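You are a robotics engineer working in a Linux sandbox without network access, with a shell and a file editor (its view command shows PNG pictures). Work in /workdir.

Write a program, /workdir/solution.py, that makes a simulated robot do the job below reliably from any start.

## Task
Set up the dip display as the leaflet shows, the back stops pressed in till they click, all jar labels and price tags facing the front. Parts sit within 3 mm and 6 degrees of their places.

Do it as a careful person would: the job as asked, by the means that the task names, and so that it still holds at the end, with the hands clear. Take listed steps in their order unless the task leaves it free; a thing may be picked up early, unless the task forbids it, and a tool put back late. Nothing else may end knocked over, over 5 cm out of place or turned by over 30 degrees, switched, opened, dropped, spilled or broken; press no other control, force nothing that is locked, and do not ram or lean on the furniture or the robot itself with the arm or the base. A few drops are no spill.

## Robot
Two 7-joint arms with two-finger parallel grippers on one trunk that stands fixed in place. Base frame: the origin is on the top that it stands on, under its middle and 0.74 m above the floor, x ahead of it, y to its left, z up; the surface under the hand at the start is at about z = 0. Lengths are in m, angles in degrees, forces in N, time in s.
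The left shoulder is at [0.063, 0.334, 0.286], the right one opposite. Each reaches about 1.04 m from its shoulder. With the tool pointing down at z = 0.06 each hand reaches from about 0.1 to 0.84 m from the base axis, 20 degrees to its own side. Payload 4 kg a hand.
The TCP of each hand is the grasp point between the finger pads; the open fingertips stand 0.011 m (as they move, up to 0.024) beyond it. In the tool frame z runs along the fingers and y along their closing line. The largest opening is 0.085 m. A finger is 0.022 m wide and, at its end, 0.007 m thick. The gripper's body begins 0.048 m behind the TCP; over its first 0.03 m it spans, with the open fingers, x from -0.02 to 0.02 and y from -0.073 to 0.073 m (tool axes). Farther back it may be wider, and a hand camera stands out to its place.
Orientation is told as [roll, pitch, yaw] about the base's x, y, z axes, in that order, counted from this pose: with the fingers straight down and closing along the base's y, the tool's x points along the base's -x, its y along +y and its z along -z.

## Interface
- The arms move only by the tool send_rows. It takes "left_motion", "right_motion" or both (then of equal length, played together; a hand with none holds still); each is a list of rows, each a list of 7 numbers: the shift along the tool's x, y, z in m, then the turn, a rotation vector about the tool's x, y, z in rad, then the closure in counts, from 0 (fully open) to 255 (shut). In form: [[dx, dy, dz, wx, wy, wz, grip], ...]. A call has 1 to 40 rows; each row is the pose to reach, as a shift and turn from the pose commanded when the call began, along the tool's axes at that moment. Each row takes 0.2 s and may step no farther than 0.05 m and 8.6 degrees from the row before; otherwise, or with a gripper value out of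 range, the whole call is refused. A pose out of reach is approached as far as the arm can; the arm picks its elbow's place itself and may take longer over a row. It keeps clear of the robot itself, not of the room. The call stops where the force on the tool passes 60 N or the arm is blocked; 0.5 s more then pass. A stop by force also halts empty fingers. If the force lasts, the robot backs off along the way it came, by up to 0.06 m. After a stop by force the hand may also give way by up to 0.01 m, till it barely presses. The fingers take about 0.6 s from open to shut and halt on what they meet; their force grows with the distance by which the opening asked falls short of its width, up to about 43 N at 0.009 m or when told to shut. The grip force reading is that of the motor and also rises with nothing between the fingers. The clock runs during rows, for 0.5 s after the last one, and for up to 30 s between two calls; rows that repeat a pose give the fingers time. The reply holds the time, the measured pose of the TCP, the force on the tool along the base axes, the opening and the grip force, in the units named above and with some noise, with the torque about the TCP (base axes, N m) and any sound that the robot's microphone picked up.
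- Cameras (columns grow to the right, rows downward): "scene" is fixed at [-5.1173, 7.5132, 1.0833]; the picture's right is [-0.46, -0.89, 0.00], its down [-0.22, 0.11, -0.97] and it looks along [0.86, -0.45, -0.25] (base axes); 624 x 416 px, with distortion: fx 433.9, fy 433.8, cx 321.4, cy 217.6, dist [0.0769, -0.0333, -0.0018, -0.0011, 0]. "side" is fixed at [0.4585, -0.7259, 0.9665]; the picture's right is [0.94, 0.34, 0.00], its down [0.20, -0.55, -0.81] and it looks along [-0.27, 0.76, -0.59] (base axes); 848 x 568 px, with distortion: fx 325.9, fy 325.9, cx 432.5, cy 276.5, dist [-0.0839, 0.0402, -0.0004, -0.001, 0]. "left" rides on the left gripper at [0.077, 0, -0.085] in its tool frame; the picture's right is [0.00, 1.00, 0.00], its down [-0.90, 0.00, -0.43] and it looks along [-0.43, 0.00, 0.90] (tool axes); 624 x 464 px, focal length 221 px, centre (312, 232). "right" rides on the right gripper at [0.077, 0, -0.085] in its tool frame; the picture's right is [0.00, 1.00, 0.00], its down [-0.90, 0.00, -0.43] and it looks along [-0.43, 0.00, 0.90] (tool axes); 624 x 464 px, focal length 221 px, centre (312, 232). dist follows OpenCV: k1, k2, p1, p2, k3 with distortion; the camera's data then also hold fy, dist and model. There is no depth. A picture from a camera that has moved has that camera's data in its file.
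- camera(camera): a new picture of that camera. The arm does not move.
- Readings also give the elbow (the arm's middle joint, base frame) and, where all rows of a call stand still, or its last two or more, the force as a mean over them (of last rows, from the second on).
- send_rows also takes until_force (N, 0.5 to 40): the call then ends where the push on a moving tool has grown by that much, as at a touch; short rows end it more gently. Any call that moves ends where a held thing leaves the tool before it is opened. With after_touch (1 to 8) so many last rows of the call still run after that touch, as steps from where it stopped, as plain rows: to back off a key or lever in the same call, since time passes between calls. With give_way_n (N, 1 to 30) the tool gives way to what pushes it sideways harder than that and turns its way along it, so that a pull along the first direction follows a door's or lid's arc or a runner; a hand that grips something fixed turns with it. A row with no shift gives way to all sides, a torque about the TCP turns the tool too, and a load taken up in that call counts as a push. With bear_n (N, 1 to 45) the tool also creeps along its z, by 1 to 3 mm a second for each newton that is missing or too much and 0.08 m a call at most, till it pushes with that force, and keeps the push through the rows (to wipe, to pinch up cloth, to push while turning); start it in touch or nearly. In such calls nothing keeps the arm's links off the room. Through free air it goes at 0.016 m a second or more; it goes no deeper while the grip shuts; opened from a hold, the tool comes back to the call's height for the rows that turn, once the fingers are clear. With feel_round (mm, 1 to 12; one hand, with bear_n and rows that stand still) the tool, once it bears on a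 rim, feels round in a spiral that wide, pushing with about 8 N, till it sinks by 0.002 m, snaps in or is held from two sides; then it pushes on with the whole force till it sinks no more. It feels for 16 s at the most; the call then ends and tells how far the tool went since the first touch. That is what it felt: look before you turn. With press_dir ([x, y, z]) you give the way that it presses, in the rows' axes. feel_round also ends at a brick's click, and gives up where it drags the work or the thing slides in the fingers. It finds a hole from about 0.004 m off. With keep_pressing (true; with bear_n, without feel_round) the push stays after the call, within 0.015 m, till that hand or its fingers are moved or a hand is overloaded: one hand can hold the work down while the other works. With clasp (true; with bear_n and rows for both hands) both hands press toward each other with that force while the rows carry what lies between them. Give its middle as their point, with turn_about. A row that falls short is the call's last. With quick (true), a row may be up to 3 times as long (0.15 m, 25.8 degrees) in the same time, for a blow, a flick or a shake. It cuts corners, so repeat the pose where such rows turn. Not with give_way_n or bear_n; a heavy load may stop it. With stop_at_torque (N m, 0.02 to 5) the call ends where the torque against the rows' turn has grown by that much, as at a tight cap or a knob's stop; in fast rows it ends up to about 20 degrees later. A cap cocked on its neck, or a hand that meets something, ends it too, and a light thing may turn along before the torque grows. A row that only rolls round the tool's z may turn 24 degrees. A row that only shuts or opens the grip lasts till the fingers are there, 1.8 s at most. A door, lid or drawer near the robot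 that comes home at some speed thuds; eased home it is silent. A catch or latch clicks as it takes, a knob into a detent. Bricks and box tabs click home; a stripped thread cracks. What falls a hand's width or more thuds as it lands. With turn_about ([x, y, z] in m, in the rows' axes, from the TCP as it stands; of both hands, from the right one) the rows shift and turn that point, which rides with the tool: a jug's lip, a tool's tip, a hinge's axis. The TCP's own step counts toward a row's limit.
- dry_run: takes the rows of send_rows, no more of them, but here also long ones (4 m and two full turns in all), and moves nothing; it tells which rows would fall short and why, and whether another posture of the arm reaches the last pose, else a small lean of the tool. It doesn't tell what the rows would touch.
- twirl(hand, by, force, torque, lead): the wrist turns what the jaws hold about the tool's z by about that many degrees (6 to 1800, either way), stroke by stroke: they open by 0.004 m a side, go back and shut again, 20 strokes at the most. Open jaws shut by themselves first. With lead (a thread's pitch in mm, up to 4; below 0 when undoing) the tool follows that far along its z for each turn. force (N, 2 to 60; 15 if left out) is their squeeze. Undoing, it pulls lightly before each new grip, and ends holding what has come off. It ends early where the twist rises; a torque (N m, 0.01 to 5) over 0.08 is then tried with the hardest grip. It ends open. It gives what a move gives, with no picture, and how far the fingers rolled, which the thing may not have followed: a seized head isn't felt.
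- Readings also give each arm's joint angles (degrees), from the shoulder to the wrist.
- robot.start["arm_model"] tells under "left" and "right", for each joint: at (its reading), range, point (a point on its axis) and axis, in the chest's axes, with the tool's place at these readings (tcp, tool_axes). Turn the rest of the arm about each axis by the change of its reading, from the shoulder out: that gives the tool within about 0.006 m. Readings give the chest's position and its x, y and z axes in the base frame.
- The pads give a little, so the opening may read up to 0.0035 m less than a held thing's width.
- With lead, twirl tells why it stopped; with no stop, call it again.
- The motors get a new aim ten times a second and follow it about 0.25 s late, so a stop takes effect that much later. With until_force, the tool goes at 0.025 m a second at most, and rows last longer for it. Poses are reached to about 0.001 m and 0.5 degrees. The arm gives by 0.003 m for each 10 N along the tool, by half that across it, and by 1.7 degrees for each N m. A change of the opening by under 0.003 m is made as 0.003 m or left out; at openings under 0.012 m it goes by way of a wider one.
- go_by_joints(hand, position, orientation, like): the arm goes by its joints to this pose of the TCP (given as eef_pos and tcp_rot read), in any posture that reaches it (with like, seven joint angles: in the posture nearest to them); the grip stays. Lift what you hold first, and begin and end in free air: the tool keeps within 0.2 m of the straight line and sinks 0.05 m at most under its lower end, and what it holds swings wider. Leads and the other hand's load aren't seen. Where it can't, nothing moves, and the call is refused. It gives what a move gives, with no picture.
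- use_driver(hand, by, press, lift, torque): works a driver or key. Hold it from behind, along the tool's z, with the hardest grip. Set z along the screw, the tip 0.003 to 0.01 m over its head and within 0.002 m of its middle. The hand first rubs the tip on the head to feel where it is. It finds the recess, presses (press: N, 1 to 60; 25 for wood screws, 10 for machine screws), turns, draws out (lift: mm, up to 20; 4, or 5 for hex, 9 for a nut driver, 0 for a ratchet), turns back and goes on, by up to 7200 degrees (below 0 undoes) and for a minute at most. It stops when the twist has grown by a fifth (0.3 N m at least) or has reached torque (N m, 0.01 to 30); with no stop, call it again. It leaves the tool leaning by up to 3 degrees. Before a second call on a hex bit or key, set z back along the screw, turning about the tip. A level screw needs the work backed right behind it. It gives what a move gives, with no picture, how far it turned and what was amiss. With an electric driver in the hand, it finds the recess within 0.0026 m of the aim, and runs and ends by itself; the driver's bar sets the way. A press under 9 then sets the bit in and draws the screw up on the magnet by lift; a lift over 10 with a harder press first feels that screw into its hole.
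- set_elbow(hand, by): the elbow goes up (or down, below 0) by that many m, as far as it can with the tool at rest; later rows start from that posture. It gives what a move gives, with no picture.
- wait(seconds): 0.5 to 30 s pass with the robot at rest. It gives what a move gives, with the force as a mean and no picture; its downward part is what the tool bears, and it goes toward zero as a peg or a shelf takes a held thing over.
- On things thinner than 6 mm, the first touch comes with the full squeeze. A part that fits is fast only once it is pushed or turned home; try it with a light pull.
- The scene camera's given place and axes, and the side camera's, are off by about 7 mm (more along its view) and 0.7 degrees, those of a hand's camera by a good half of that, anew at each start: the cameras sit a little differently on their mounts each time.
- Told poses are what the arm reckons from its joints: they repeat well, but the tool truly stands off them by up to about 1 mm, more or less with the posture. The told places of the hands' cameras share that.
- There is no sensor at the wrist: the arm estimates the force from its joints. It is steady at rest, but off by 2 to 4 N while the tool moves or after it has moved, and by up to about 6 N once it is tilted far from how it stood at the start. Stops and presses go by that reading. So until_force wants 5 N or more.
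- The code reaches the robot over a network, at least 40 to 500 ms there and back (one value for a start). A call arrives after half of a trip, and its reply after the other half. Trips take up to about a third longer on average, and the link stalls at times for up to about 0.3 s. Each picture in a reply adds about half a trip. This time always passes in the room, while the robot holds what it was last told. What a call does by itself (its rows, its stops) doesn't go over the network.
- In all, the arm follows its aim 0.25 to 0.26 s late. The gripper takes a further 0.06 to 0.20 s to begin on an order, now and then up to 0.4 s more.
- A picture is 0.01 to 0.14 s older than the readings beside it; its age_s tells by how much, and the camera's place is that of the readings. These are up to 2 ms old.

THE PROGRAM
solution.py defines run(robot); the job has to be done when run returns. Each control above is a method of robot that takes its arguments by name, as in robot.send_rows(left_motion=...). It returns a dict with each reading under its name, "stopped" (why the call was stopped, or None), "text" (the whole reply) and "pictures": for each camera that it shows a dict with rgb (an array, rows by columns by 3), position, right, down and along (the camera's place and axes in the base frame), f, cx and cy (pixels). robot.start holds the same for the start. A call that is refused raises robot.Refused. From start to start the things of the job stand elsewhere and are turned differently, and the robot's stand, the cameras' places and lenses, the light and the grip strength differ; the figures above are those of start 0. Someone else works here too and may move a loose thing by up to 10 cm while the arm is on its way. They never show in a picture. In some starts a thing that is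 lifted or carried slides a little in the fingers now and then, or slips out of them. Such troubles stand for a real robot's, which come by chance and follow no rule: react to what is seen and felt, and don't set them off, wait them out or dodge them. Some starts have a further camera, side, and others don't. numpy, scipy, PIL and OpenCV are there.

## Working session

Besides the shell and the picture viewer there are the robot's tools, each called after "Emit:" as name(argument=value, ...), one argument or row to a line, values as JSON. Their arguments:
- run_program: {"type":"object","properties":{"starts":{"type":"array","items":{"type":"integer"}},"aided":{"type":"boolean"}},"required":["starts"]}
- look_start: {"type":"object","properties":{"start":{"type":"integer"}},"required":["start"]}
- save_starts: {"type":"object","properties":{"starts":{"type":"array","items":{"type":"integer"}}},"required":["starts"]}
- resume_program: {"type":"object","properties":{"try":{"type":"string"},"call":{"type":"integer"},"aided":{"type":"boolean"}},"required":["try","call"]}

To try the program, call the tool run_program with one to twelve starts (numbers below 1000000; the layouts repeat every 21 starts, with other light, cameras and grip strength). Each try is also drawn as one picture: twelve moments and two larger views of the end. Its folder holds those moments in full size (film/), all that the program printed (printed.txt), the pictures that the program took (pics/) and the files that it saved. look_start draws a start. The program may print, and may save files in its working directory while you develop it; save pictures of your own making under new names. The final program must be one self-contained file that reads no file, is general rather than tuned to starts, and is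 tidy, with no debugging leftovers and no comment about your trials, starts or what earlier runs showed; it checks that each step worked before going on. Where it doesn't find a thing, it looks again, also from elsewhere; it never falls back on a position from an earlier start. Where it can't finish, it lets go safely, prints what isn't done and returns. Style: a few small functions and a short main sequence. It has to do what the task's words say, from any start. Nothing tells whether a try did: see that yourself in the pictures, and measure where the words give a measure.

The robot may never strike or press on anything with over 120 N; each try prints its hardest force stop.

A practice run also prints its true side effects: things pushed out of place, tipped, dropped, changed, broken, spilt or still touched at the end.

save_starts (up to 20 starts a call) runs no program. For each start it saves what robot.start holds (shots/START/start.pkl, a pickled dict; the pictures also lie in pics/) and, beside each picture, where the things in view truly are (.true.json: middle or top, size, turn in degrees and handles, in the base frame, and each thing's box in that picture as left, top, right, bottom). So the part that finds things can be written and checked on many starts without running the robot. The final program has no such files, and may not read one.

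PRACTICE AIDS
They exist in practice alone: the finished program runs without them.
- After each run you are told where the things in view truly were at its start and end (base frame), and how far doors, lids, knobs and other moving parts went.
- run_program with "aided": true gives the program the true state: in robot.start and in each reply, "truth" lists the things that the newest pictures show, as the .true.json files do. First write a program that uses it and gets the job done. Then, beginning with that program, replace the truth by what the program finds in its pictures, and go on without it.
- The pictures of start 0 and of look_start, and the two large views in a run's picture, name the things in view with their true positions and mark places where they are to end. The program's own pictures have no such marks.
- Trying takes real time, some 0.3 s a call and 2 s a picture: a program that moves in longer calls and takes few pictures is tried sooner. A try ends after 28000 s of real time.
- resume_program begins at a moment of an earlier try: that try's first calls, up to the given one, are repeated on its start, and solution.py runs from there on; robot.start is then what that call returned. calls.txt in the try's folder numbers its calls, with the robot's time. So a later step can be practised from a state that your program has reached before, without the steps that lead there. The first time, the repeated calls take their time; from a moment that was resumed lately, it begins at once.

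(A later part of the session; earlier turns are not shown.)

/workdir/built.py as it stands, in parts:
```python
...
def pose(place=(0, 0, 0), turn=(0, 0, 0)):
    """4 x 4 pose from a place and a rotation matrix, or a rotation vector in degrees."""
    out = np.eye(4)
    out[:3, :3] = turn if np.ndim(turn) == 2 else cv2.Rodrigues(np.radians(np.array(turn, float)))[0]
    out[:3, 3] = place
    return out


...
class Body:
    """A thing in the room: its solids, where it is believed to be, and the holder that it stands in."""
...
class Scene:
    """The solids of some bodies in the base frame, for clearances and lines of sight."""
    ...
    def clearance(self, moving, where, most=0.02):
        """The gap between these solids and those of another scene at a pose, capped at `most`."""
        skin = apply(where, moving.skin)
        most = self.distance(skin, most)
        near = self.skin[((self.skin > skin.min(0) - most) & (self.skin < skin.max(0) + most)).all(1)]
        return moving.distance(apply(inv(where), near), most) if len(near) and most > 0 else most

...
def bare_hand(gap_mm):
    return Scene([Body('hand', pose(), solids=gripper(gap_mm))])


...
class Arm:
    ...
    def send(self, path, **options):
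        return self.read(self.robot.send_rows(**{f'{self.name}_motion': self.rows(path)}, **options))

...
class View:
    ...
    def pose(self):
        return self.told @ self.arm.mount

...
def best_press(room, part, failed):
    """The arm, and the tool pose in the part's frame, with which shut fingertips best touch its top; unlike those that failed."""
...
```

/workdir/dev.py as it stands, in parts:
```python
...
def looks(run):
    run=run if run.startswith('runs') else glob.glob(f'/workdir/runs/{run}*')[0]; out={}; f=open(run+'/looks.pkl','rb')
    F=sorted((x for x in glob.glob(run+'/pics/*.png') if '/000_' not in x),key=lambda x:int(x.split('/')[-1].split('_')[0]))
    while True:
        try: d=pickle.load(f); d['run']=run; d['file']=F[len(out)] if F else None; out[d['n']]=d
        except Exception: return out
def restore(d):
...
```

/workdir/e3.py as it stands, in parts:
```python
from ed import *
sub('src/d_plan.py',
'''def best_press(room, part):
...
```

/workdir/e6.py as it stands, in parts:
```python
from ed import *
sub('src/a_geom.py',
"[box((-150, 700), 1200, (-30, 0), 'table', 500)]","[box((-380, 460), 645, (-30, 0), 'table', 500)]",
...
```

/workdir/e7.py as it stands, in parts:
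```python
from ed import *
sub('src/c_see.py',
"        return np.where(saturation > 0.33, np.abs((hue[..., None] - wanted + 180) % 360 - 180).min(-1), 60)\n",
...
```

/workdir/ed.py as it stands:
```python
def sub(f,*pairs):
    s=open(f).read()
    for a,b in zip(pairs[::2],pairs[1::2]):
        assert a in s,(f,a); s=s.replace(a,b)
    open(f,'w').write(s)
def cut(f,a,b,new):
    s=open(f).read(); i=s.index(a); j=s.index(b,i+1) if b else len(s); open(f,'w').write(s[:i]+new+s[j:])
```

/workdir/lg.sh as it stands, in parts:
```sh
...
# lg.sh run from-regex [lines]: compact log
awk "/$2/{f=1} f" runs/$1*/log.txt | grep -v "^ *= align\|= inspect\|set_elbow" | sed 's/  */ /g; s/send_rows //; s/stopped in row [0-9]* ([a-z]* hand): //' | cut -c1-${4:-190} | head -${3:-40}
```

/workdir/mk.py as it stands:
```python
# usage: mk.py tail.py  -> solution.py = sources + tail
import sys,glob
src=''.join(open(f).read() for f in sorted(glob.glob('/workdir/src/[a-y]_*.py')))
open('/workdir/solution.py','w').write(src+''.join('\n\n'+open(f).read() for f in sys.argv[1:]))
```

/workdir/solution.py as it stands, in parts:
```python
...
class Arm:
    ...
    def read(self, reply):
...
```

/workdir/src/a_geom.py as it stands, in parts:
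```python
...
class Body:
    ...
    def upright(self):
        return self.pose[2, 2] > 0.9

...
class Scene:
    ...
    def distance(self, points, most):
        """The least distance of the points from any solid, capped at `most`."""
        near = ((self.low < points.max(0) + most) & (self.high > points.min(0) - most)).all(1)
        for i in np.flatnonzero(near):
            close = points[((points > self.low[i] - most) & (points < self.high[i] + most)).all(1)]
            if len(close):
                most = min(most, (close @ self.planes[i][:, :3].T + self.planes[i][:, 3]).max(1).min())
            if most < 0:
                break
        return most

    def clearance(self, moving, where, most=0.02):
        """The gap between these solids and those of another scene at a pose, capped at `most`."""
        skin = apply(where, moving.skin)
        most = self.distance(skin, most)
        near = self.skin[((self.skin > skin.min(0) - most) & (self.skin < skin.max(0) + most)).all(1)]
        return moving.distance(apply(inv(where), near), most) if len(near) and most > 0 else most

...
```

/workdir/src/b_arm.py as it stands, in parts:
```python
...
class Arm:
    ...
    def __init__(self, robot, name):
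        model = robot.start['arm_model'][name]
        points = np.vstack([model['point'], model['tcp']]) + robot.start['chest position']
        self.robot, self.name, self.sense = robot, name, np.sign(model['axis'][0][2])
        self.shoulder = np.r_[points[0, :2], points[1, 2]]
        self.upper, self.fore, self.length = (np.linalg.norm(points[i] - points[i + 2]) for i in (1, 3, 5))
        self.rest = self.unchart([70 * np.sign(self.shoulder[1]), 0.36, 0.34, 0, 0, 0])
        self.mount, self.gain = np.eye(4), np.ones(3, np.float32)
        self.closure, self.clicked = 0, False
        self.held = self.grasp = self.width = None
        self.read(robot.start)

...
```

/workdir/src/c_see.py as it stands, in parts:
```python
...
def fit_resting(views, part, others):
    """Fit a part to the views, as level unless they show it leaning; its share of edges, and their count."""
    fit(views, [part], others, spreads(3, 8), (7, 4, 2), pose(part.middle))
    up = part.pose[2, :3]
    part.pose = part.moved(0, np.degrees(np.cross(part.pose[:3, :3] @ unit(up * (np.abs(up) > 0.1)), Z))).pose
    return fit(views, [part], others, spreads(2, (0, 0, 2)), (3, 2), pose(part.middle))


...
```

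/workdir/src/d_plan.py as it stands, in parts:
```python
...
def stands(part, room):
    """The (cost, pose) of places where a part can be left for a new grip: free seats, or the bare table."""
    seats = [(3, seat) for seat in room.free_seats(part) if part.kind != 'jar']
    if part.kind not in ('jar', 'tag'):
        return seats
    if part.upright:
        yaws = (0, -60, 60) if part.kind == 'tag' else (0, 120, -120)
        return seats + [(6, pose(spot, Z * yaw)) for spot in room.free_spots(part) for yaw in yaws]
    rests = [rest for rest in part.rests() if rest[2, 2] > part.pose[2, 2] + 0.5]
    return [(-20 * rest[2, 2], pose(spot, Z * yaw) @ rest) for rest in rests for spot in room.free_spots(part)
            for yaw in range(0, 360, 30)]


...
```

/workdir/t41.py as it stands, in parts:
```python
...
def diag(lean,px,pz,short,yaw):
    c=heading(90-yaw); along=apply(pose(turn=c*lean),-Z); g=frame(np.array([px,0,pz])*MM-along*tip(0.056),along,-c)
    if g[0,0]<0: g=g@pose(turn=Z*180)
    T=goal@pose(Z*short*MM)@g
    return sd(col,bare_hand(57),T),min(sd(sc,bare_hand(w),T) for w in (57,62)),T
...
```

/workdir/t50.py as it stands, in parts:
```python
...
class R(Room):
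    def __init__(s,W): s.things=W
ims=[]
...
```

View /workdir/m2.png

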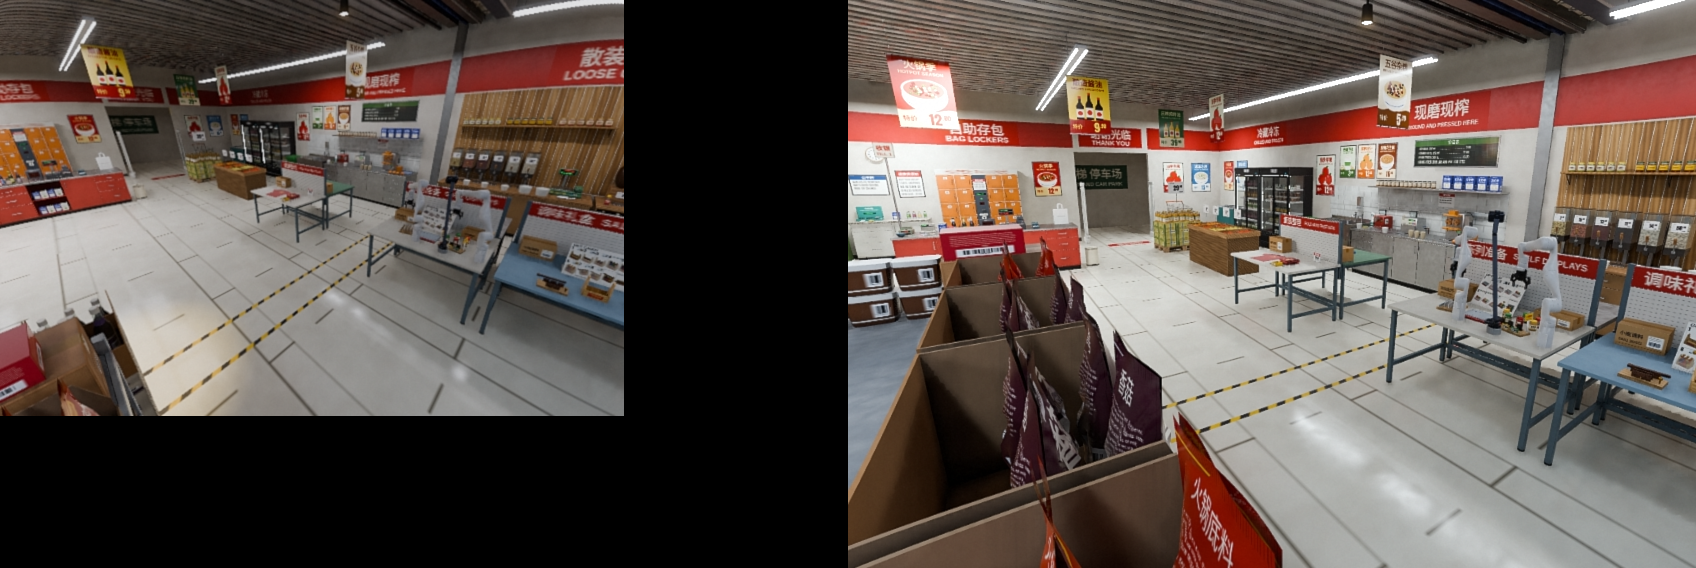

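```bash
cd /workdir && sed -i 's/self.unchart(\[70 \* np.sign/self.unchart([110 * np.sign/' src/b_arm.py && sed -i 's/def __init__(s,W): s.things=W/def __init__(s,W): s.things=W; s.frame=[]/' t50.py && OMP_NUM_THREADS=1 python t50.py 025_start49,025_start44,024_start44,024_start49 | sed 's/array//g; s/  */ /g'
```

```text
025_start49 0 yellow jar top [402. 119. 30.] match 0.86 158 (([400.6, 119.1, 36.2]), 14, ([ 0., -0., 1.])) | true [400. 119. 37.] -25.0 0 1.9s
025_start49 1 red jar top [ 381. -345. 30.] match 0.94 224 (([ 376.2, -347.5, 35.7]), 16, ([ 0., -0., 1.])) | true [ 376. -347. 37.] -39.0 0 1.7s
025_start49 2 red jar top [398. 117. 30.] match 0.96 228 (([399.9, 119.2, 35.7]), 4, ([ 0., -0., 1.])) | true [400. 119. 37.] -36.0 0 1.8s
025_start49 3 green tag top [ 125. -423. 30.] match 0.91 438 (([ 121. , -415.8, 3.1]), 44, ([-1., -0., -0.])) | true [ 122. -416. 5.] 217.0 90 3.2s
025_start49 4 yellow tag top [ 220. -397. 30.] match 0.80 199 (([ 216.9, -404.3, 36.3]), 175, ([0.4 , 0. , 0.92])) | true [ 217. -404. 39.] -4.0 155 3.4s
025_start49 5 red tag top [ 188. -378. 30.] match 0.79 480 (([ 187.8, -379.8, 22.2]), 126, ([-1., 0., -0.])) | true [ 186. -380. 23.] -13.0 90 3.9s
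025_start44 0 red jar top [ 359. -104. 30.] match 0.96 228 (([ 359.5, -104.9, 36.2]), 27, ([0., 0., 1.])) | true [ 359. -105. 37.] -43.0 0 1.8s
025_start44 1 yellow jar top [480. 64. 30.] match 0.77 161 (([489.7, 61.3, 36.5]), -9, ([0., 0., 1.])) | true [489. 62. 37.] -15.0 0 1.6s
025_start44 2 yellow jar top [372. -60. 30.] match 0.78 179 (([375.2, -58.6, 26.4]), 124, ([-0.96, -0.27, -0. ])) | true [375. -58. 27.] 35.0 90 1.9s
025_start44 3 red tag top [193. -34. 30.] match 0.72 201 (([194.5, -31. , 21.6]), 5, ([ 1., 0., -0.])) | true [195. -31. 23.] -4.0 90 3.0s
025_start44 4 red tag top [ 437. -344. 30.] match 0.97 323 (([ 440.1, -345.8, 21.2]), -90, ([-0., 0., 1.])) | true [ 440. -346. 21.] -90.0 0 2.6s
025_start44 5 yellow tag top [157. -97. 30.] match 0.84 225 (([156.5, -96.6, 21.5]), 6, ([ 1., -0., 0.])) | true [156. -97. 23.] -4.0 90 3.3s
025_start44 6 yellow tag top [ 440. -344. 30.] match 0.76 323 (([ 440.3, -345.2, 20.5]), -89, ([-0., -0., 1.])) | true [ 440. -345. 21.] 270.0 0 2.7s
025_start44 7 green tag top [ 1. -258. 30.] match 0.94 265 (([ -6.8, -260.5, 3.9]), -68, ([ 0.99, 0. , -0.1 ])) | true [ -7. -260. 5.] 112.0 90 3.0s
024_start44 0 red jar top [ 329. -160. 30.] match 0.96 226 (([ 329.4, -156.6, 36.1]), 20, ([-0., -0., 1.])) | true [ 329. -157. 37.] -41.0 0 1.9s
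024_start44 1 yellow jar top [456. -45. 30.] match 0.69 160 (([455. , -43. , 36.2]), 3, ([-0., -0., 1.])) | true [455. -43. 37.] -17.0 0 1.8s
024_start44 2 red tag top [195. -14. 30.] match 0.70 435 (([195.5, -13.3, 38.9]), -22, ([-0., -0., 1.])) | true [195. -13. 39.] -22.0 0 3.3s
024_start44 3 yellow tag top [148. -92. 30.] match 0.72 367 (([145.2, -93.8, 38.3]), -21, ([-0., -0., 1.])) | true [145. -93. 39.] -21.0 0 3.3s
024_start49 0 red jar top [ 343. -367. 30.] match 0.61 199 (([ 343.6, -367.2, 26.3]), 112, ([-0.95, 0.3 , -0. ])) | true [ 344. -366. 27.] 21.0 90 1.9s
```

```bash
cd /workdir && cat > t53.py <<'EOF'
from dev import *
L=looks('025_start49'); n=max(k for k in L if k<521); v,W,_=restore(L[n]); print(n)
W.append(Body('tag',pose([.1673,-.375,.0221]),'red'))
def T(p,r): return pose(p,Rotation.from_euler('xyz',r,degrees=True).as_matrix()@np.diag([-1.,1,-1]))
for p,r,g in (([0.2472,-0.3935,0.09],[-0.3,-58.6,167.1],61),([0.2422,-0.393,0.0836],[5.1,-62.4,162.7],61),([0.2472,-0.3935,0.06],[-0.3,-58.6,167.1],61)):
    t=T(p,r); print('x axis',t[:3,0].round(2),'z',t[:3,2].round(2))
    for b in W:
        c=Scene([b]).clearance(bare_hand(g),t,0.03)
        if c<0.03: print('  ',b,np.round(b.pose[:3,3]*1000),round(c*1000,1))
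for n in (513,517): 
  if n in L: print([(t['name'],t['centre'],t['tilt']) for t in L[n]['truth'] if t['centre'][1]<-0.25])
EOF
OMP_NUM_THREADS=1 python t53.py; awk '/^--- 521 /,/^--- 522 /' runs/025_start49/texts.txt | grep right_torque
```

```text
517
x axis [ 0.51 -0.12 -0.85] z [-0.83  0.2  -0.52]
   stop [ 249. -352.    6.] 7.1
   stop [ 244. -426.    6.] 1.9
   yellow jar [ 345. -490.   -0.] 23.2
   green jar [ 420. -394.   -0.] 5.6
   yellow tag [ 222. -403.   51.] 16.8
x axis [ 0.44 -0.14 -0.89] z [-0.87  0.18 -0.46]
   stop [ 249. -352.    6.] 0.2
   stop [ 244. -426.    6.] 0.4
   stop [ 239. -501.    6.] 27.3
   yellow jar [ 345. -490.   -0.] 16.5
   green jar [ 420. -394.   -0.] -0.7
   yellow tag [ 222. -403.   51.] 14.2
x axis [ 0.51 -0.12 -0.85] z [-0.83  0.2  -0.52]
   table [ 290. -100.    0.] 26.0
   board [ 213. -434.    0.] 22.4
   stop [ 249. -352.    6.] -1.5
   stop [ 244. -426.    6.] -1.4
   stop [ 239. -501.    6.] 23.4
   yellow jar [ 345. -490.   -0.] 8.2
   green jar [ 420. -394.   -0.] -6.4
   yellow tag [ 222. -403.   51.] 3.1
[('red price tag', [0.186, -0.38, 0.023], 90), ('red bean curd jar', [0.501, -0.439, 0.037], 0), ('yellow price tag', [0.223, -0.406, 0.039], 180), ('yellow sesame dip jar', [0.345, -0.492, 0.037], 0), ('green price tag', [0.122, -0.416, 0.005], 90), ('green chive dip jar', [0.42, -0.395, 0.037], 0), ('offer flag', [0.235, -0.551, 0.083], 3), ('back stop', [0.248, -0.352, 0.037], 0)]
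[('red price tag', [0.186, -0.38, 0.023], 90), ('red bean curd jar', [0.501, -0.439, 0.037], 0), ('yellow price tag', [0.223, -0.406, 0.039], 180), ('yellow sesame dip jar', [0.345, -0.492, 0.037], 0), ('green price tag', [0.122, -0.416, 0.005], 90), ('green chive dip jar', [0.42, -0.395, 0.037], 0), ('offer flag', [0.235, -0.551, 0.083], 3), ('back stop', [0.248, -0.352, 0.037], 0)]
right_torque: [-1.22, 0.53, 0.5]
```

```bash
cd /workdir && cat > e8.py <<'EOF'
from ed import *
sub('src/a_geom.py',"            if most < 0:\n                break\n","            if most < -0.004:\n                break\n",
"if len(near) and most > 0 else most","if len(near) and most > -0.004 else most",
"return self.pose[2, 2] > 0.9","return self.pose[2, 2] > 0.99")
sub('src/c_see.py',"(np.abs(up) > 0.1)","(np.abs(up) > 0.14)")
sub('src/d_plan.py',"rest[2, 2] > part.pose[2, 2] + 0.5]","rest[2, 2] > min(part.pose[2, 2] + 0.5, 0.9)]")
EOF
python e8.py; cat t32.py
```

```text
# offline plan of a whole job with the true layout
from dev import *
import time
def make(k):
    room=Room.__new__(Room); W=true_world(k); room.arms=arms_of(k); room.banned=set(); W[0]=TABLE
    room.frame=[Body('trunk',pose())]+[Body('column',pose(a.shoulder)) for a in room.arms]; room.things=W+[Body('backdrop',W[-1].pose)]; return room
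def short(room,m):
    a=m.arm; a.held,a.grasp,a.width=m.part,m.grasp.pose,m.grasp.width; e=ways_in(room,a,m.seat)[0]; a.held=None; return apart(e,m.seat)[0]*1000
if __name__=='__main__':
  for k in map(int,sys.argv[2:]):
    room=make(k); base=room.one('base').pose; o=[]; t0=time.process_time()
    for i,step in enumerate(STEPS):
        for seat in sorted(step, key=lambda s: min(np.hypot(*((base @ s.pose)[:3, 3] - a.shoulder)[:2]) for a in room.arms)):
            kind,colour,place=seat.kind,seat.colour,seat.pose; goal=base@place; parts=[b for b in room.things if (b.kind,b.colour)==(kind,colour) and not b.seat]
            part=min(parts,key=lambda b:apart(b.pose,goal)[0])
            for _ in range(3) if str(i) in sys.argv[1] else ():
                m=min((next_move(room,p,goal) for p in (parts if kind!='jar' else [part])),key=lambda m:m.cost)
                if not m.arm: o.append(f'{kind} FAIL'); break
                g=m.grasp; part=m.part; parts=[part]
                o.append('%s%s %.1f %s w%d l%.0f s%.0f%s'%(kind[:3],(colour or ' ')[0].upper().strip(),m.cost,m.arm.name[0],g.width*1000,angle(g.pose[:3,2],-Z),short(room,m),'' if m.seat is goal else ' ->%s'%(m.seat[:3,3]*1000).round()))
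                part.pose=m.seat
                if m.seat is goal: break
            part.pose=goal; part.seat=seat
            if str(i) in sys.argv[1] and kind in TOPS:
                try: a,T=best_press(room,part); o.append('P %s %s l%.0f y%.0f g%.1f'%(a.name[0],(T[:3,3]*1000).round(),angle(T[:3,2],-Z),yaw_of(T),1000*room.scene(part).clearance(bare_hand(0),shifted(part.pose@T,-Z*.003))))
                except Trouble as e: o.append(str(e))
    print(k,'(%.0fs)'%(time.process_time()-t0),' | '.join(o),flush=True)
```

```bash
cd /workdir && python - <<'EOF'
from ed import *
sub('t32.py','; W[0]=TABLE','','best_press(room,part)','best_press(room,part,[])',
"                o.append('%s%s %.1f","                if m.cost>float(os.environ.get('MIN',0)): o.append('%s%s %.1f",
"o.append('P %s","os.environ.get('MIN') or o.append('P %s")
EOF
export OMP_NUM_THREADS=1 MIN=7; python -c "import dev"; (timeout 560 python t32.py 0123456 0 1 2 3 4 5 6 7 8 9 > o1.txt 2>&1 &) ; timeout 560 python t32.py 0123456 10 11 12 13 14 15 16 17 18 19 > o2.txt 2>&1; sleep 5; cat o1.txt o2.txt
```

```text
0 (14s) 
1 (80s) sto 7.3 r w3 l10 s0 | tagG 13.8 r w9 l1 s0 ->[360. 240.   0.] | tagY 11.2 r w9 l14 s0 ->[360. 240.   0.] | tagR 12.2 r w9 l19 s0 ->[400. 120.   0.]
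2 (13s) 
3 (13s) 
4 (13s) 
5 (16s) 
6 (15s) 
7 (45s) tagG 12.1 l w9 l26 s0 ->[400. 120.   0.]
8 (13s) 
9 (14s) 
10 (70s) tagG 14.1 r w9 l1 s0 ->[160. 200.   0.] | tagY 11.5 r w9 l14 s0 ->[360. 280.   0.] | tagR 9.4 l w9 l26 s6
11 (12s) 
12 (26s) tagG 9.1 r w9 l1 s0 ->[440. 160.   0.]
13 (47s) 
14 (80s) sto 8.7 r w3 l10 s0 | sto 15.9 r w3 l20 s0 ->[  98. -547.    6.] | tagG 13.6 r w9 l1 s0 ->[360. 240.   0.] | tagY 11.1 r w9 l9 s0 ->[360. 240.   0.] | tagR 11.8 r w9 l19 s0 ->[400.  80.   0.]
15 (46s) jarR 8.9 r w46 l40 s0 | tagG 9.1 r w9 l1 s0 ->[400.  -0.   0.] | tagR 10.5 r w56 l29 s4
16 (19s) 
17 (17s) 
18 (80s) sto 7.3 r w3 l10 s0 | tagG 13.8 r w9 l1 s0 ->[360. 200.   0.] | tagY 11.3 r w9 l9 s0 ->[360. 200.   0.] | tagR 12.4 r w9 l19 s0 ->[400.  80.   0.]
19 (13s) 
```

```bash
cd /workdir && python mk.py tail_log.py && python -c "import ast;ast.parse(open('solution.py').read())"
```

```text
(no output)
```

Emit:
run_program(
  starts=[64,70,73,75,77,78],
  aided=true,
)

```text
start 64: the program ran to its end; ended at 805 s after 528 calls; force stops 0; side effects: none; picture: runs/026_start64/film.png
truly, at the start (base frame, m): lane divider middle [0.192, 0.061, 0.034], turned -63.0 degrees; lane divider middle [0.208, 0.029, 0.034], turned -63.0 degrees; lane divider middle [0.225, -0.003, 0.034], turned -63.0 degrees; lane divider middle [0.242, -0.035, 0.034], turned -63.0 degrees; front fence middle [0.175, 0.093, 0.023], turned 27.0 degrees; red price tag middle [0.068, -0.484, 0.026], turned -83.0 degrees; red bean curd jar middle [0.285, -0.545, 0.037], turned -130.0 degrees; red bean curd jar middle [0.437, -0.655, 0.037], turned -21.0 degrees; yellow price tag middle [0.078, -0.559, 0.026], turned -83.0 degrees; yellow sesame dip jar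 middle [0.268, -0.642, 0.037], turned -74.0 degrees; yellow sesame dip jar middle [0.389, -0.426, 0.037], turned -88.0 degrees; green price tag middle [0.088, -0.633, 0.026], turned -83.0 degrees; green chive dip jar middle [0.258, -0.45, 0.037], turned -31.0 degrees; green chive dip jar middle [0.44, -0.558, 0.037], turned -126.0 degrees; offer flag middle [0.159, -0.675, 0.083], turned 7.0 degrees; back stop middle [0.133, -0.476, 0.037], turned -83.0 degrees
truly, at the end (base frame, m): lane divider middle [0.24, -0.148, 0.034], turned -90.0 degrees; lane divider middle [0.24, -0.216, 0.034], turned -90.0 degrees; lane divider middle [0.24, -0.284, 0.034], turned -90.0 degrees; lane divider middle [0.24, -0.352, 0.034], turned -90.0 degrees; front fence middle [0.175, 0.093, 0.023], turned 27.0 degrees; red price tag middle [0.068, -0.484, 0.026], turned -83.0 degrees; red bean curd jar middle [0.285, -0.545, 0.037], turned -130.0 degrees; red bean curd jar middle [0.437, -0.655, 0.037], turned -21.0 degrees; yellow price tag middle [0.078, -0.559, 0.026], turned -83.0 degrees; yellow sesame dip jar middle [0.268, -0.642, 0.037], turned -74.0 degrees; yellow sesame dip jar middle [0.389, -0.426, 0.037], turned -88.0 degrees; green price tag middle [0.088, -0.633, 0.026], turned -83.0 degrees; green chive dip jar middle [0.258, -0.45, 0.037], turned -31.0 degrees; green chive dip jar middle [0.44, -0.558, 0.037], turned -126.0 degrees; offer flag middle [0.159, -0.675, 0.083], turned 7.0 degrees; back stop middle [0.287, -0.25, 0.039], turned -90.0 degrees
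the stop is not where it should be
Stopped: cannot find the stop. Not done: stop, fence, red jar, yellow jar, green jar, red jar, yellow jar, green jar, red tag, yellow tag, green tag, flag
END t=805 cpu=54 calls=528

start 70: the program ran to its end; ended at 1579 s after 1064 calls; force stops 1, the hardest at 107 N; side effects: none; picture: runs/026_start70/film.png
truly, at the start (base frame, m): lane divider middle [0.186, 0.193, 0.034], turned -90.0 degrees; lane divider middle [0.186, 0.157, 0.034], turned -90.0 degrees; lane divider middle [0.186, 0.121, 0.034], turned -90.0 degrees; lane divider middle [0.186, 0.085, 0.034], turned -90.0 degrees; front fence middle [0.186, 0.229, 0.023], turned 0.0 degrees; red price tag middle [0.185, -0.346, 0.026], turned -94.0 degrees; red bean curd jar middle [0.335, -0.395, 0.037], turned -130.0 degrees; red bean curd jar middle [0.501, -0.439, 0.037], turned -10.0 degrees; yellow price tag middle [0.179, -0.421, 0.026], turned -94.0 degrees; yellow sesame dip jar middle [0.345, -0.492, 0.037], turned -63.0 degrees; yellow sesame dip jar middle [0.445, -0.303, 0.037], turned -115.0 degrees; green price tag middle [0.174, -0.496, 0.026], turned -94.0 degrees; green chive dip jar middle [0.337, -0.3, 0.037], turned -25.0 degrees; green chive dip jar middle [0.42, -0.395, 0.037], turned -130.0 degrees; offer flag middle [0.236, -0.551, 0.083], turned -4.0 degrees; back stop middle [0.249, -0.351, 0.037], turned -94.0 degrees
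truly, at the end (base frame, m): lane divider middle [0.29, 0.002, 0.034], turned -90.0 degrees; lane divider middle [0.29, -0.066, 0.034], turned -90.0 degrees; lane divider middle [0.29, -0.134, 0.034], turned -90.0 degrees; lane divider middle [0.29, -0.202, 0.034], turned -90.0 degrees; front fence middle [0.203, -0.1, 0.023], turned -90.0 degrees; red price tag middle [0.176, -0.032, 0.026], turned -90.0 degrees; red bean curd jar middle [0.292, -0.032, 0.057], turned -91.0 degrees; red bean curd jar middle [0.236, -0.032, 0.057], turned -89.0 degrees; yellow price tag middle [0.176, -0.1, 0.026], turned -90.0 degrees; yellow sesame dip jar middle [0.234, -0.099, 0.057], turned -91.0 degrees; yellow sesame dip jar middle [0.292, -0.1, 0.057], turned -90.0 degrees; green price tag middle [0.176, -0.168, 0.026], turned -90.0 degrees; green chive dip jar middle [0.292, -0.168, 0.057], turned -92.0 degrees; green chive dip jar middle [0.235, -0.168, 0.057], turned -89.0 degrees; offer flag middle [0.37, -0.1, 0.084], turned -90.0 degrees; back stop middle [0.337, -0.1, 0.039], turned -90.0 degrees
the stop does not go home
the red jar has been moved
the yellow tag does not go home
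the left hand did not get through
END t=1579 cpu=202 calls=1064

start 73: the program ran to its end; ended at 1397 s after 926 calls; force stops 0; side effects: none; picture: runs/026_start73/film.png
truly, at the start (base frame, m): lane divider middle [0.23, 0.053, 0.034], turned -70.0 degrees; lane divider middle [0.242, 0.019, 0.034], turned -70.0 degrees; lane divider middle [0.254, -0.015, 0.034], turned -70.0 degrees; lane divider middle [0.267, -0.048, 0.034], turned -70.0 degrees; front fence middle [0.217, 0.087, 0.023], turned 20.0 degrees; red price tag middle [0.124, -0.491, 0.026], turned -118.0 degrees; red bean curd jar middle [0.285, -0.545, 0.037], turned -130.0 degrees; red bean curd jar middle [0.389, -0.648, 0.037], turned -31.0 degrees; yellow price tag middle [0.089, -0.558, 0.026], turned -118.0 degrees; yellow sesame dip jar middle [0.27, -0.631, 0.037], turned -93.0 degrees; yellow sesame dip jar middle [0.413, -0.366, 0.037], turned -75.0 degrees; green price tag middle [0.054, -0.624, 0.026], turned -118.0 degrees; green chive dip jar middle [0.295, -0.456, 0.037], turned -46.0 degrees; green chive dip jar middle [0.384, -0.494, 0.037], turned -152.0 degrees; offer flag middle [0.087, -0.7, 0.083], turned -28.0 degrees; back stop middle [0.181, -0.522, 0.037], turned -118.0 degrees
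truly, at the end (base frame, m): lane divider middle [0.24, -0.148, 0.034], turned -90.0 degrees; lane divider middle [0.24, -0.216, 0.034], turned -90.0 degrees; lane divider middle [0.24, -0.284, 0.034], turned -90.0 degrees; lane divider middle [0.24, -0.352, 0.034], turned -90.0 degrees; front fence middle [0.153, -0.25, 0.023], turned -90.0 degrees; red price tag middle [0.126, -0.182, 0.026], turned -90.0 degrees; red bean curd jar middle [0.242, -0.183, 0.057], turned -90.0 degrees; red bean curd jar middle [0.186, -0.183, 0.057], turned -89.0 degrees; yellow price tag middle [0.126, -0.25, 0.026], turned -90.0 degrees; yellow sesame dip jar middle [0.185, -0.251, 0.057], turned -90.0 degrees; yellow sesame dip jar middle [0.242, -0.251, 0.057], turned -91.0 degrees; green price tag middle [0.126, -0.318, 0.026], turned -90.0 degrees; green chive dip jar middle [0.242, -0.319, 0.057], turned -90.0 degrees; green chive dip jar middle [0.184, -0.32, 0.057], turned -93.0 degrees; offer flag middle [0.32, -0.25, 0.084], turned -90.0 degrees; back stop middle [0.287, -0.25, 0.039], turned -90.0 degrees
END t=1397 cpu=133 calls=926

start 75: the program ran to its end; ended at 1170 s after 883 calls; force stops 0; side effects: none; picture: runs/026_start75/film.png
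truly, at the start (base frame, m): lane divider middle [0.207, 0.131, 0.034], turned -66.0 degrees; lane divider middle [0.222, 0.098, 0.034], turned -66.0 degrees; lane divider middle [0.237, 0.065, 0.034], turned -66.0 degrees; lane divider middle [0.251, 0.032, 0.034], turned -66.0 degrees; front fence middle [0.193, 0.164, 0.023], turned 24.0 degrees; red price tag middle [0.16, -0.464, 0.026], turned -84.0 degrees; red bean curd jar middle [0.335, -0.495, 0.037], turned -130.0 degrees; red bean curd jar middle [0.443, -0.611, 0.037], turned -44.0 degrees; yellow price tag middle [0.168, -0.538, 0.026], turned -84.0 degrees; yellow sesame dip jar middle [0.339, -0.628, 0.037], turned -76.0 degrees; yellow sesame dip jar middle [0.439, -0.377, 0.037], turned -98.0 degrees; green price tag middle [0.177, -0.613, 0.026], turned -84.0 degrees; green chive dip jar middle [0.335, -0.41, 0.037], turned -35.0 degrees; green chive dip jar middle [0.427, -0.483, 0.037], turned -158.0 degrees; offer flag middle [0.247, -0.657, 0.083], turned 6.0 degrees; back stop middle [0.225, -0.457, 0.037], turned -84.0 degrees
truly, at the end (base frame, m): lane divider middle [0.29, -0.098, 0.034], turned -90.0 degrees; lane divider middle [0.29, -0.166, 0.034], turned -90.0 degrees; lane divider middle [0.29, -0.234, 0.034], turned -90.0 degrees; lane divider middle [0.29, -0.302, 0.034], turned -90.0 degrees; front fence middle [0.203, -0.2, 0.023], turned -90.0 degrees; red price tag middle [0.176, -0.132, 0.026], turned -90.0 degrees; red bean curd jar middle [0.292, -0.131, 0.057], turned -90.0 degrees; red bean curd jar middle [0.236, -0.132, 0.057], turned -90.0 degrees; yellow price tag middle [0.176, -0.2, 0.026], turned -90.0 degrees; yellow sesame dip jar middle [0.235, -0.201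, 0.057], turned -90.0 degrees; yellow sesame dip jar middle [0.292, -0.201, 0.057], turned -90.0 degrees; green price tag middle [0.176, -0.268, 0.026], turned -90.0 degrees; green chive dip jar middle [0.292, -0.269, 0.057], turned -90.0 degrees; green chive dip jar middle [0.235, -0.269, 0.057], turned -90.0 degrees; offer flag middle [0.37, -0.2, 0.084], turned -90.0 degrees; back stop middle [0.337, -0.2, 0.039], turned -90.0 degrees
the green jar has been moved
END t=1170 cpu=86 calls=883

start 77: the program ran to its end; ended at 470 s after 337 calls; force stops 0; side effects: none; picture: runs/026_start77/film.png
truly, at the start (base frame, m): lane divider middle [0.219, 0.011, 0.034], turned -96.0 degrees; lane divider middle [0.215, -0.025, 0.034], turned -96.0 degrees; front fence middle [0.23, 0.118, 0.023], turned -6.0 degrees; red price tag middle [0.01, -0.5, 0.026], turned -68.0 degrees; red bean curd jar middle [0.285, -0.545, 0.037], turned -130.0 degrees; red bean curd jar middle [0.391, -0.672, 0.037], turned -21.0 degrees; yellow price tag middle [0.038, -0.57, 0.026], turned -68.0 degrees; yellow sesame dip jar middle [0.289, -0.638, 0.037], turned -85.0 degrees; yellow sesame dip jar middle [0.388, -0.408, 0.037], turned -70.0 degrees; green price tag middle [0.065, -0.639, 0.026], turned -68.0 degrees; green chive dip jar middle [0.281, -0.461, 0.037], turned -19.0 degrees; green chive dip jar middle [0.426, -0.544, 0.037], turned -128.0 degrees; offer flag middle [0.145, -0.663, 0.083], turned 22.0 degrees; back stop middle [0.07, -0.476, 0.037], turned -68.0 degrees; back stop middle [0.098, -0.546, 0.037], turned -68.0 degrees; back stop middle [0.126, -0.615, 0.037], turned -68.0 degrees
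truly, at the end (base frame, m): lane divider middle [0.24, -0.148, 0.034], turned -90.0 degrees; lane divider middle [0.24, -0.216, 0.034], turned -90.0 degrees; lane divider middle [0.232, -0.277, 0.022], turned 89.0 degrees; lane divider middle [0.24, -0.352, 0.034], turned -90.0 degrees; front fence middle [0.23, 0.119, 0.023], turned -6.0 degrees; red price tag middle [0.01, -0.5, 0.026], turned -68.0 degrees; red bean curd jar middle [0.285, -0.545, 0.037], turned -130.0 degrees; red bean curd jar middle [0.391, -0.672, 0.037], turned -21.0 degrees; yellow price tag middle [0.038, -0.57, 0.026], turned -68.0 degrees; yellow sesame dip jar middle [0.289, -0.638, 0.037], turned -85.0 degrees; yellow sesame dip jar middle [0.388, -0.408, 0.037], turned -70.0 degrees; green price tag middle [0.065, -0.639, 0.026], turned -68.0 degrees; green chive dip jar middle [0.281, -0.461, 0.037], turned -19.0 degrees; green chive dip jar middle [0.426, -0.544, 0.037], turned -128.0 degrees; offer flag middle [0.145, -0.663, 0.083], turned 22.0 degrees; back stop middle [0.07, -0.476, 0.037], turned -68.0 degrees
the divider has slipped out of the fingers
the divider does not go in
no hand can bring the divider to its place
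no hand can bring the divider to its place
no hand can bring the divider to its place
no hand can bring the divider to its place
no hand can bring the divider to its place
no hand can bring the divider to its place
no hand can bring the divider to its place
Stopped: too many mishaps. Not done: divider, sto

start 78: the program ran to its end; ended at 1273 s after 899 calls; force stops 0; side effects: none; picture: runs/026_start78/film.png
truly, at the start (base frame, m): lane divider middle [0.193, 0.103, 0.034], turned -96.0 degrees; lane divider middle [0.189, 0.067, 0.034], turned -96.0 degrees; lane divider middle [0.185, 0.032, 0.034], turned -96.0 degrees; lane divider middle [0.181, -0.004, 0.034], turned -96.0 degrees; front fence middle [0.197, 0.139, 0.023], turned -6.0 degrees; red price tag middle [0.135, -0.458, 0.026], turned -78.0 degrees; red bean curd jar middle [0.335, -0.495, 0.037], turned -130.0 degrees; red bean curd jar middle [0.504, -0.508, 0.037], turned -8.0 degrees; yellow price tag middle [0.15, -0.532, 0.026], turned -78.0 degrees; yellow sesame dip jar middle [0.323, -0.618, 0.037], turned -87.0 degrees; yellow sesame dip jar middle [0.423, -0.384, 0.037], turned -96.0 degrees; green price tag middle [0.165, -0.605, 0.026], turned -78.0 degrees; green chive dip jar middle [0.335, -0.408, 0.037], turned -32.0 degrees; green chive dip jar middle [0.42, -0.495, 0.037], turned -130.0 degrees; offer flag middle [0.239, -0.642, 0.083], turned 12.0 degrees; back stop middle [0.199, -0.445, 0.037], turned -78.0 degrees
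truly, at the end (base frame, m): lane divider middle [0.29, -0.098, 0.034], turned -90.0 degrees; lane divider middle [0.29, -0.166, 0.034], turned -90.0 degrees; lane divider middle [0.29, -0.234, 0.034], turned -90.0 degrees; lane divider middle [0.29, -0.302, 0.034], turned -90.0 degrees; front fence middle [0.203, -0.2, 0.023], turned -90.0 degrees; red price tag middle [0.176, -0.132, 0.026], turned -90.0 degrees; red bean curd jar middle [0.291, -0.132, 0.057], turned -89.0 degrees; red bean curd jar middle [0.234, -0.131, 0.057], turned -89.0 degrees; yellow price tag middle [0.176, -0.2, 0.026], turned -90.0 degrees; yellow sesame dip jar middle [0.235, -0.2, 0.057], turned -89.0 degrees; yellow sesame dip jar middle [0.292, -0.2, 0.057], turned -88.0 degrees; green price tag middle [0.176, -0.268, 0.026], turned -90.0 degrees; green chive dip jar middle [0.292, -0.268, 0.057], turned -90.0 degrees; green chive dip jar middle [0.234, -0.269, 0.057], turned -89.0 degrees; offer flag middle [0.37, -0.2, 0.084], turned -90.0 degrees; back stop middle [0.337, -0.2, 0.039], turned -90.0 degrees
the green jar is 2 mm out of place
END t=1273 cpu=104 calls=899
```

```bash
cd /workdir; f() { grep -n -B$2 -A$3 "$4" runs/$1/log.txt | grep -v "= align\|= inspect\|set_elbow" | sed 's/  */ /g; s/send_rows //; s/stopped in row [0-9]* ([a-z]* hand): //; s/^[0-9]*[-:]//' | cut -c1-210; }; echo == 64; f 026_start64 16 12 "Mishap"; echo == 70;  f 026_start70 22 3 "Mishap: the stop"; f 026_start70 18 3 "Mishap: the yellow"; f 026_start70 12 3 "Mishap: the left"
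```

```text
== 64
 > press #346 t=512 stop@[ 287.1 -182.3 9. ]/0
 look #351 right (press) stop true-est [ 0.2 -67.7 -1. ] yaw -0.1 tilt 0
 #355 t=524 right 10 [ 292.2 -177.5 89.5] F [-0.1, 0.4, 2.4] gap 0.0 touch 
 #356 t=525 right [ 292.5 -177.6 89.1] F [-1.0, 0.9, 13.7] gap 0.0 
 #357 t=526 right [ 293.2 -177.2 87.9] F [-4.2, 2.0, 23.0] gap 0.0 ['heard: snap']
> check #360 t=529 
 look #366 right (peek) stop true-est [ 0.2 -68.1 -0.5] yaw 0.0 tilt 0
 !! inspect: Lost the stop is not where it should be
!! check: Lost the stop is not where it should be
Mishap: the stop is not where it should be
> refind #366 t=537 stop@[ 286.5 -250.2 9. ]/-0
 look #370 right (peek) stop true-est [ 0.8 -67.8 -1. ] yaw 0.0 tilt 0
 look #374 right (peek) stop true-est [ 0.8 -67.8 -1. ] yaw 0.0 tilt 0
 look #378 right (peek) stop true-est [ 0.8 -67.8 -1. ] yaw 0.0 tilt 0
 look #384 right (peek) stop true-est [ 0.8 -67.8 -1. ] yaw 0.0 tilt 0
 = resting [] stop@[ 286.5 -250.2 9. ]/-0 [ 134.6 -338.7 30. ] -> None (3.4s)
 look #394 left (sweep) stop true-est [ 0.8 -67.8 -1. ] yaw 0.0 tilt 0
 look #398 left (sweep) stop true-est [ 0.8 -67.8 -1. ] yaw 0.0 tilt 0
 look #402 left (sweep) stop true-est [ 0.8 -67.8 -1. ] yaw 0.0 tilt 0
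 look #410 right (sweep) stop true-est [ 0.8 -67.8 -1. ] yaw 0.0 tilt 0
 look #414 right (sweep) stop true-est [ 0.8 -67.8 -1. ] yaw 0.0 tilt 0
 look #418 right (sweep) stop true-est [ 0.8 -67.8 -1. ] yaw 0.0 tilt 0
== 70
 = next_move stop@[ 244.9 -424.9 6. ]/-4 [ 336.8 -168.2 7.3]/0.0 -> 1.63 stop@[ 244.9 -424.9 6. ]/-4 right grasp(w12 [ 4. 0. 50.] lean10) [ 336.8 -168.2 7.3]/0.0 (0.1s)
 = next_move stop@[ 239.7 -499.7 6. ]/-4 [ 336.8 -168.2 7.3]/0.0 -> 6.95 stop@[ 239.7 -499.7 6. ]/-4 right grasp(w3 [-14. 19. 76.] lean10) [ 336.8 -168.2 7.3]/0.0 (0.6s)
 > pick #251 t=355 right stop@[ 244.9 -424.9 6. ]/-4 grasp(w12 [ 4. 0. 50.] lean10)
 #256 t=364 right 12 [ 256.2 -425.5 100.7] F [0.7, 0.1, 1.8] gap 0.0223 
 look #257 right (pick) stop true-est [-0.6 -1.1 0. ] yaw -0.0 tilt 0; yellow jar true-est [ 0.2 -3.4 0. ] yaw 24.7 tilt 0
 #259 t=367 right 10 [ 248.6 -425.4 55.6] F [2.0, 0.7, 0.7] gap 0.0223 
 > put #264 t=373 right [ 336.8 -168.2 7.3]/0.0
 #268 t=381 right 12 [ 342.4 -169.3 105.5] F [0.7, -0.5, -0.3] gap 0.0119 
 look #269 right (put) stop* true-est [ -90.1 -181.8 -49.3] yaw -4.0 tilt 0; yellow jar true-est [ 0.2 -3.4 0. ] yaw 24.7 tilt 0
 #274 t=387 right 12 [ 340.2 -168.7 59. ] F [0.6, 0.6, 3.0] gap 0.0119 touch 
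 = insert right [ 339.8 -168.6 57.6]/0.0 0 -> None (0.0s)
 > press #276 t=390 stop@[ 336.7 -168.4 7.4]/-0
 #282 t=395 right 12 [ 338.1 -168.9 115.5] F [1.0, 0.3, 0.9] gap 0.0 
 look #283 right (press) stop true-est [ -87.5 -182.5 -1.4] yaw -4.0 tilt 0; yellow jar true-est [ 0.2 -3.4 0. ] yaw 24.7 tilt 0
 #287 t=399 right 10 [ 338.2 -168.7 89.2] F [1.3, -0.6, 1.8] gap 0.0 touch 
 #288 t=400 right [ 338.7 -168.3 88.9] F [-0.1, -1.8, 12.7] gap 0.0 
 #289 t=401 right [ 338.5 -168.5 87.8] F [-2.1, -1.3, 24.1] gap 0.0 ['heard: snap']
 !! press: Trouble the stop does not go home
!! fill: Trouble the stop does not go home
Mishap: the stop does not go home
> fill #292 t=404 stop@[ 47. -68. 8.]/0
 = next_move stop@[ 336.9 -168.7 10.5]/-0 [ 336.9 -168.7 7.3]/-0.1 -> 0.318 stop@[ 336.9 -168.7 10.5]/-0 right grasp(w12 [ 4. 0. 50.] lean10) [ 336.9 -168.7 7.3]/-0.1 (0.1s)
 > pick #292 t=404 right stop@[ 336.9 -168.7 10.5]/-0 grasp(w12 [ 4. 0. 50.] lean10)
 > swing #901 t=1332 left [173.3 -70.3 89. ]/-90.7 None
 #903 t=1335 left [ 181.5 -404.9 43.5] F [-3.1, -0.1, 1.6] gap 0.0086 the force on the tool passed its limit at 107 N (the readings are from after the stop) 
 #904 t=1338 go_by_joints left [173.3 -70.1 360.5] F [-2.2, -0.8, -2.8] gap 0.0086 
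 #905 t=1350 left 12 [173.9 -68.7 87.9] F [-1.5, -1.5, -3.1] gap 0.0086 
 look #907 left (put) yellow tag* true-est [-1.3 8. 15.3] yaw -0.1 tilt 4
 #912 t=1356 left 12 [174.7 -73.6 61.3] F [-0.9, -0.9, -1.7] gap 0.0086 
 = insert left [174.2 -72.7 61.8]/-90.5 0.00205 -> None (0.0s)
 > press #914 t=1359 yellow tag@[176.4 -99.6 5.2]/-0
 #920 t=1367 left 12 [177.5 -99.4 101.2] F [-0.8, -0.5, 0.3] gap 0.0 
 look #921 left (press) yellow tag true-est [-0.4 3.6 4.8] yaw -1.0 tilt 12
 #925 t=1372 left 10 [176. -99.4 76.2] F [-0.7, 0.4, 0.2] gap 0.0 touch 
 #926 t=1372 left [176. -99.6 76. ] F [-0.9, 2.1, 9.1] gap 0.0 
 #927 t=1373 left [176. -99.6 76. ] F [-0.9, 3.4, 19.3] gap 0.0 
 #928 t=1374 left [175.8 -99.5 75.9] F [-0.5, 5.6, 29.4] gap 0.0 
 !! press: Trouble the yellow tag does not go home
!! fill: Trouble the yellow tag does not go home
Mishap: the yellow tag does not go home
> fill #931 t=1377 yellow tag@[-114. 0. 5.]/0
 = next_move yellow tag@[176.2 -99.2 9.7]/-0 [176.2 -99.2 5.4]/-0.1 -> 4.33 yellow tag@[176.2 -99.2 9.7]/-0 left grasp(w56 [ 1. 0. 56.] lean1) [176.2 -99.2 5.4]/-0.1 (8.2s)
 > pick #931 t=1377 left yellow tag@[176.2 -99.2 9.7]/-0 grasp(w56 [ 1. 0. 56.] lean1)
 !! press: Trouble the yellow tag does not go home
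!! fill: Trouble the yellow tag does not go home
Mishap: the yellow tag does not go home
> fill #931 t=1377 yellow tag@[-114. 0. 5.]/0
 = next_move yellow tag@[176.2 -99.2 9.7]/-0 [176.2 -99.2 5.4]/-0.1 -> 4.33 yellow tag@[176.2 -99.2 9.7]/-0 left grasp(w56 [ 1. 0. 56.] lean1) [176.2 -99.2 5.4]/-0.1 (8.2s)
 > pick #931 t=1377 left yellow tag@[176.2 -99.2 9.7]/-0 grasp(w56 [ 1. 0. 56.] lean1)
 look #934 left (pick) yellow tag true-est [-0.2 3.2 0.3] yaw -0.9 tilt 12
 #936 t=1390 left 10 [178.1 -98.3 65.2] F [-1.4, -1.0, -0.9] gap 0.0612 
 #940 t=1396 left [178.7 -98.5 77.5] F [-1.7, 8.5, 23.0] gap 0.0266 
 !! pick: Trouble the left hand did not get through
!! fill: Trouble the left hand did not get through
Mishap: the left hand did not get through
> fill #943 t=1400 red tag@[-114. 68. 5.]/0
 = next_move red tag@[ 185.9 -346.4 6.3]/-4 [176.4 -31.1 5.3]/-0.1 -> 4.8 red tag@[ 185.9 -346.4 6.3]/-4 left grasp(w9 [ 0. 24. 55.] lean6) [176.4 -31.1 5.3]/-0.1 (2.3s)
 > pick #943 t=1400 left red tag@[ 185.9 -346.4 6.3]/-4 grasp(w9 [ 0. 24. 55.] lean6)
```

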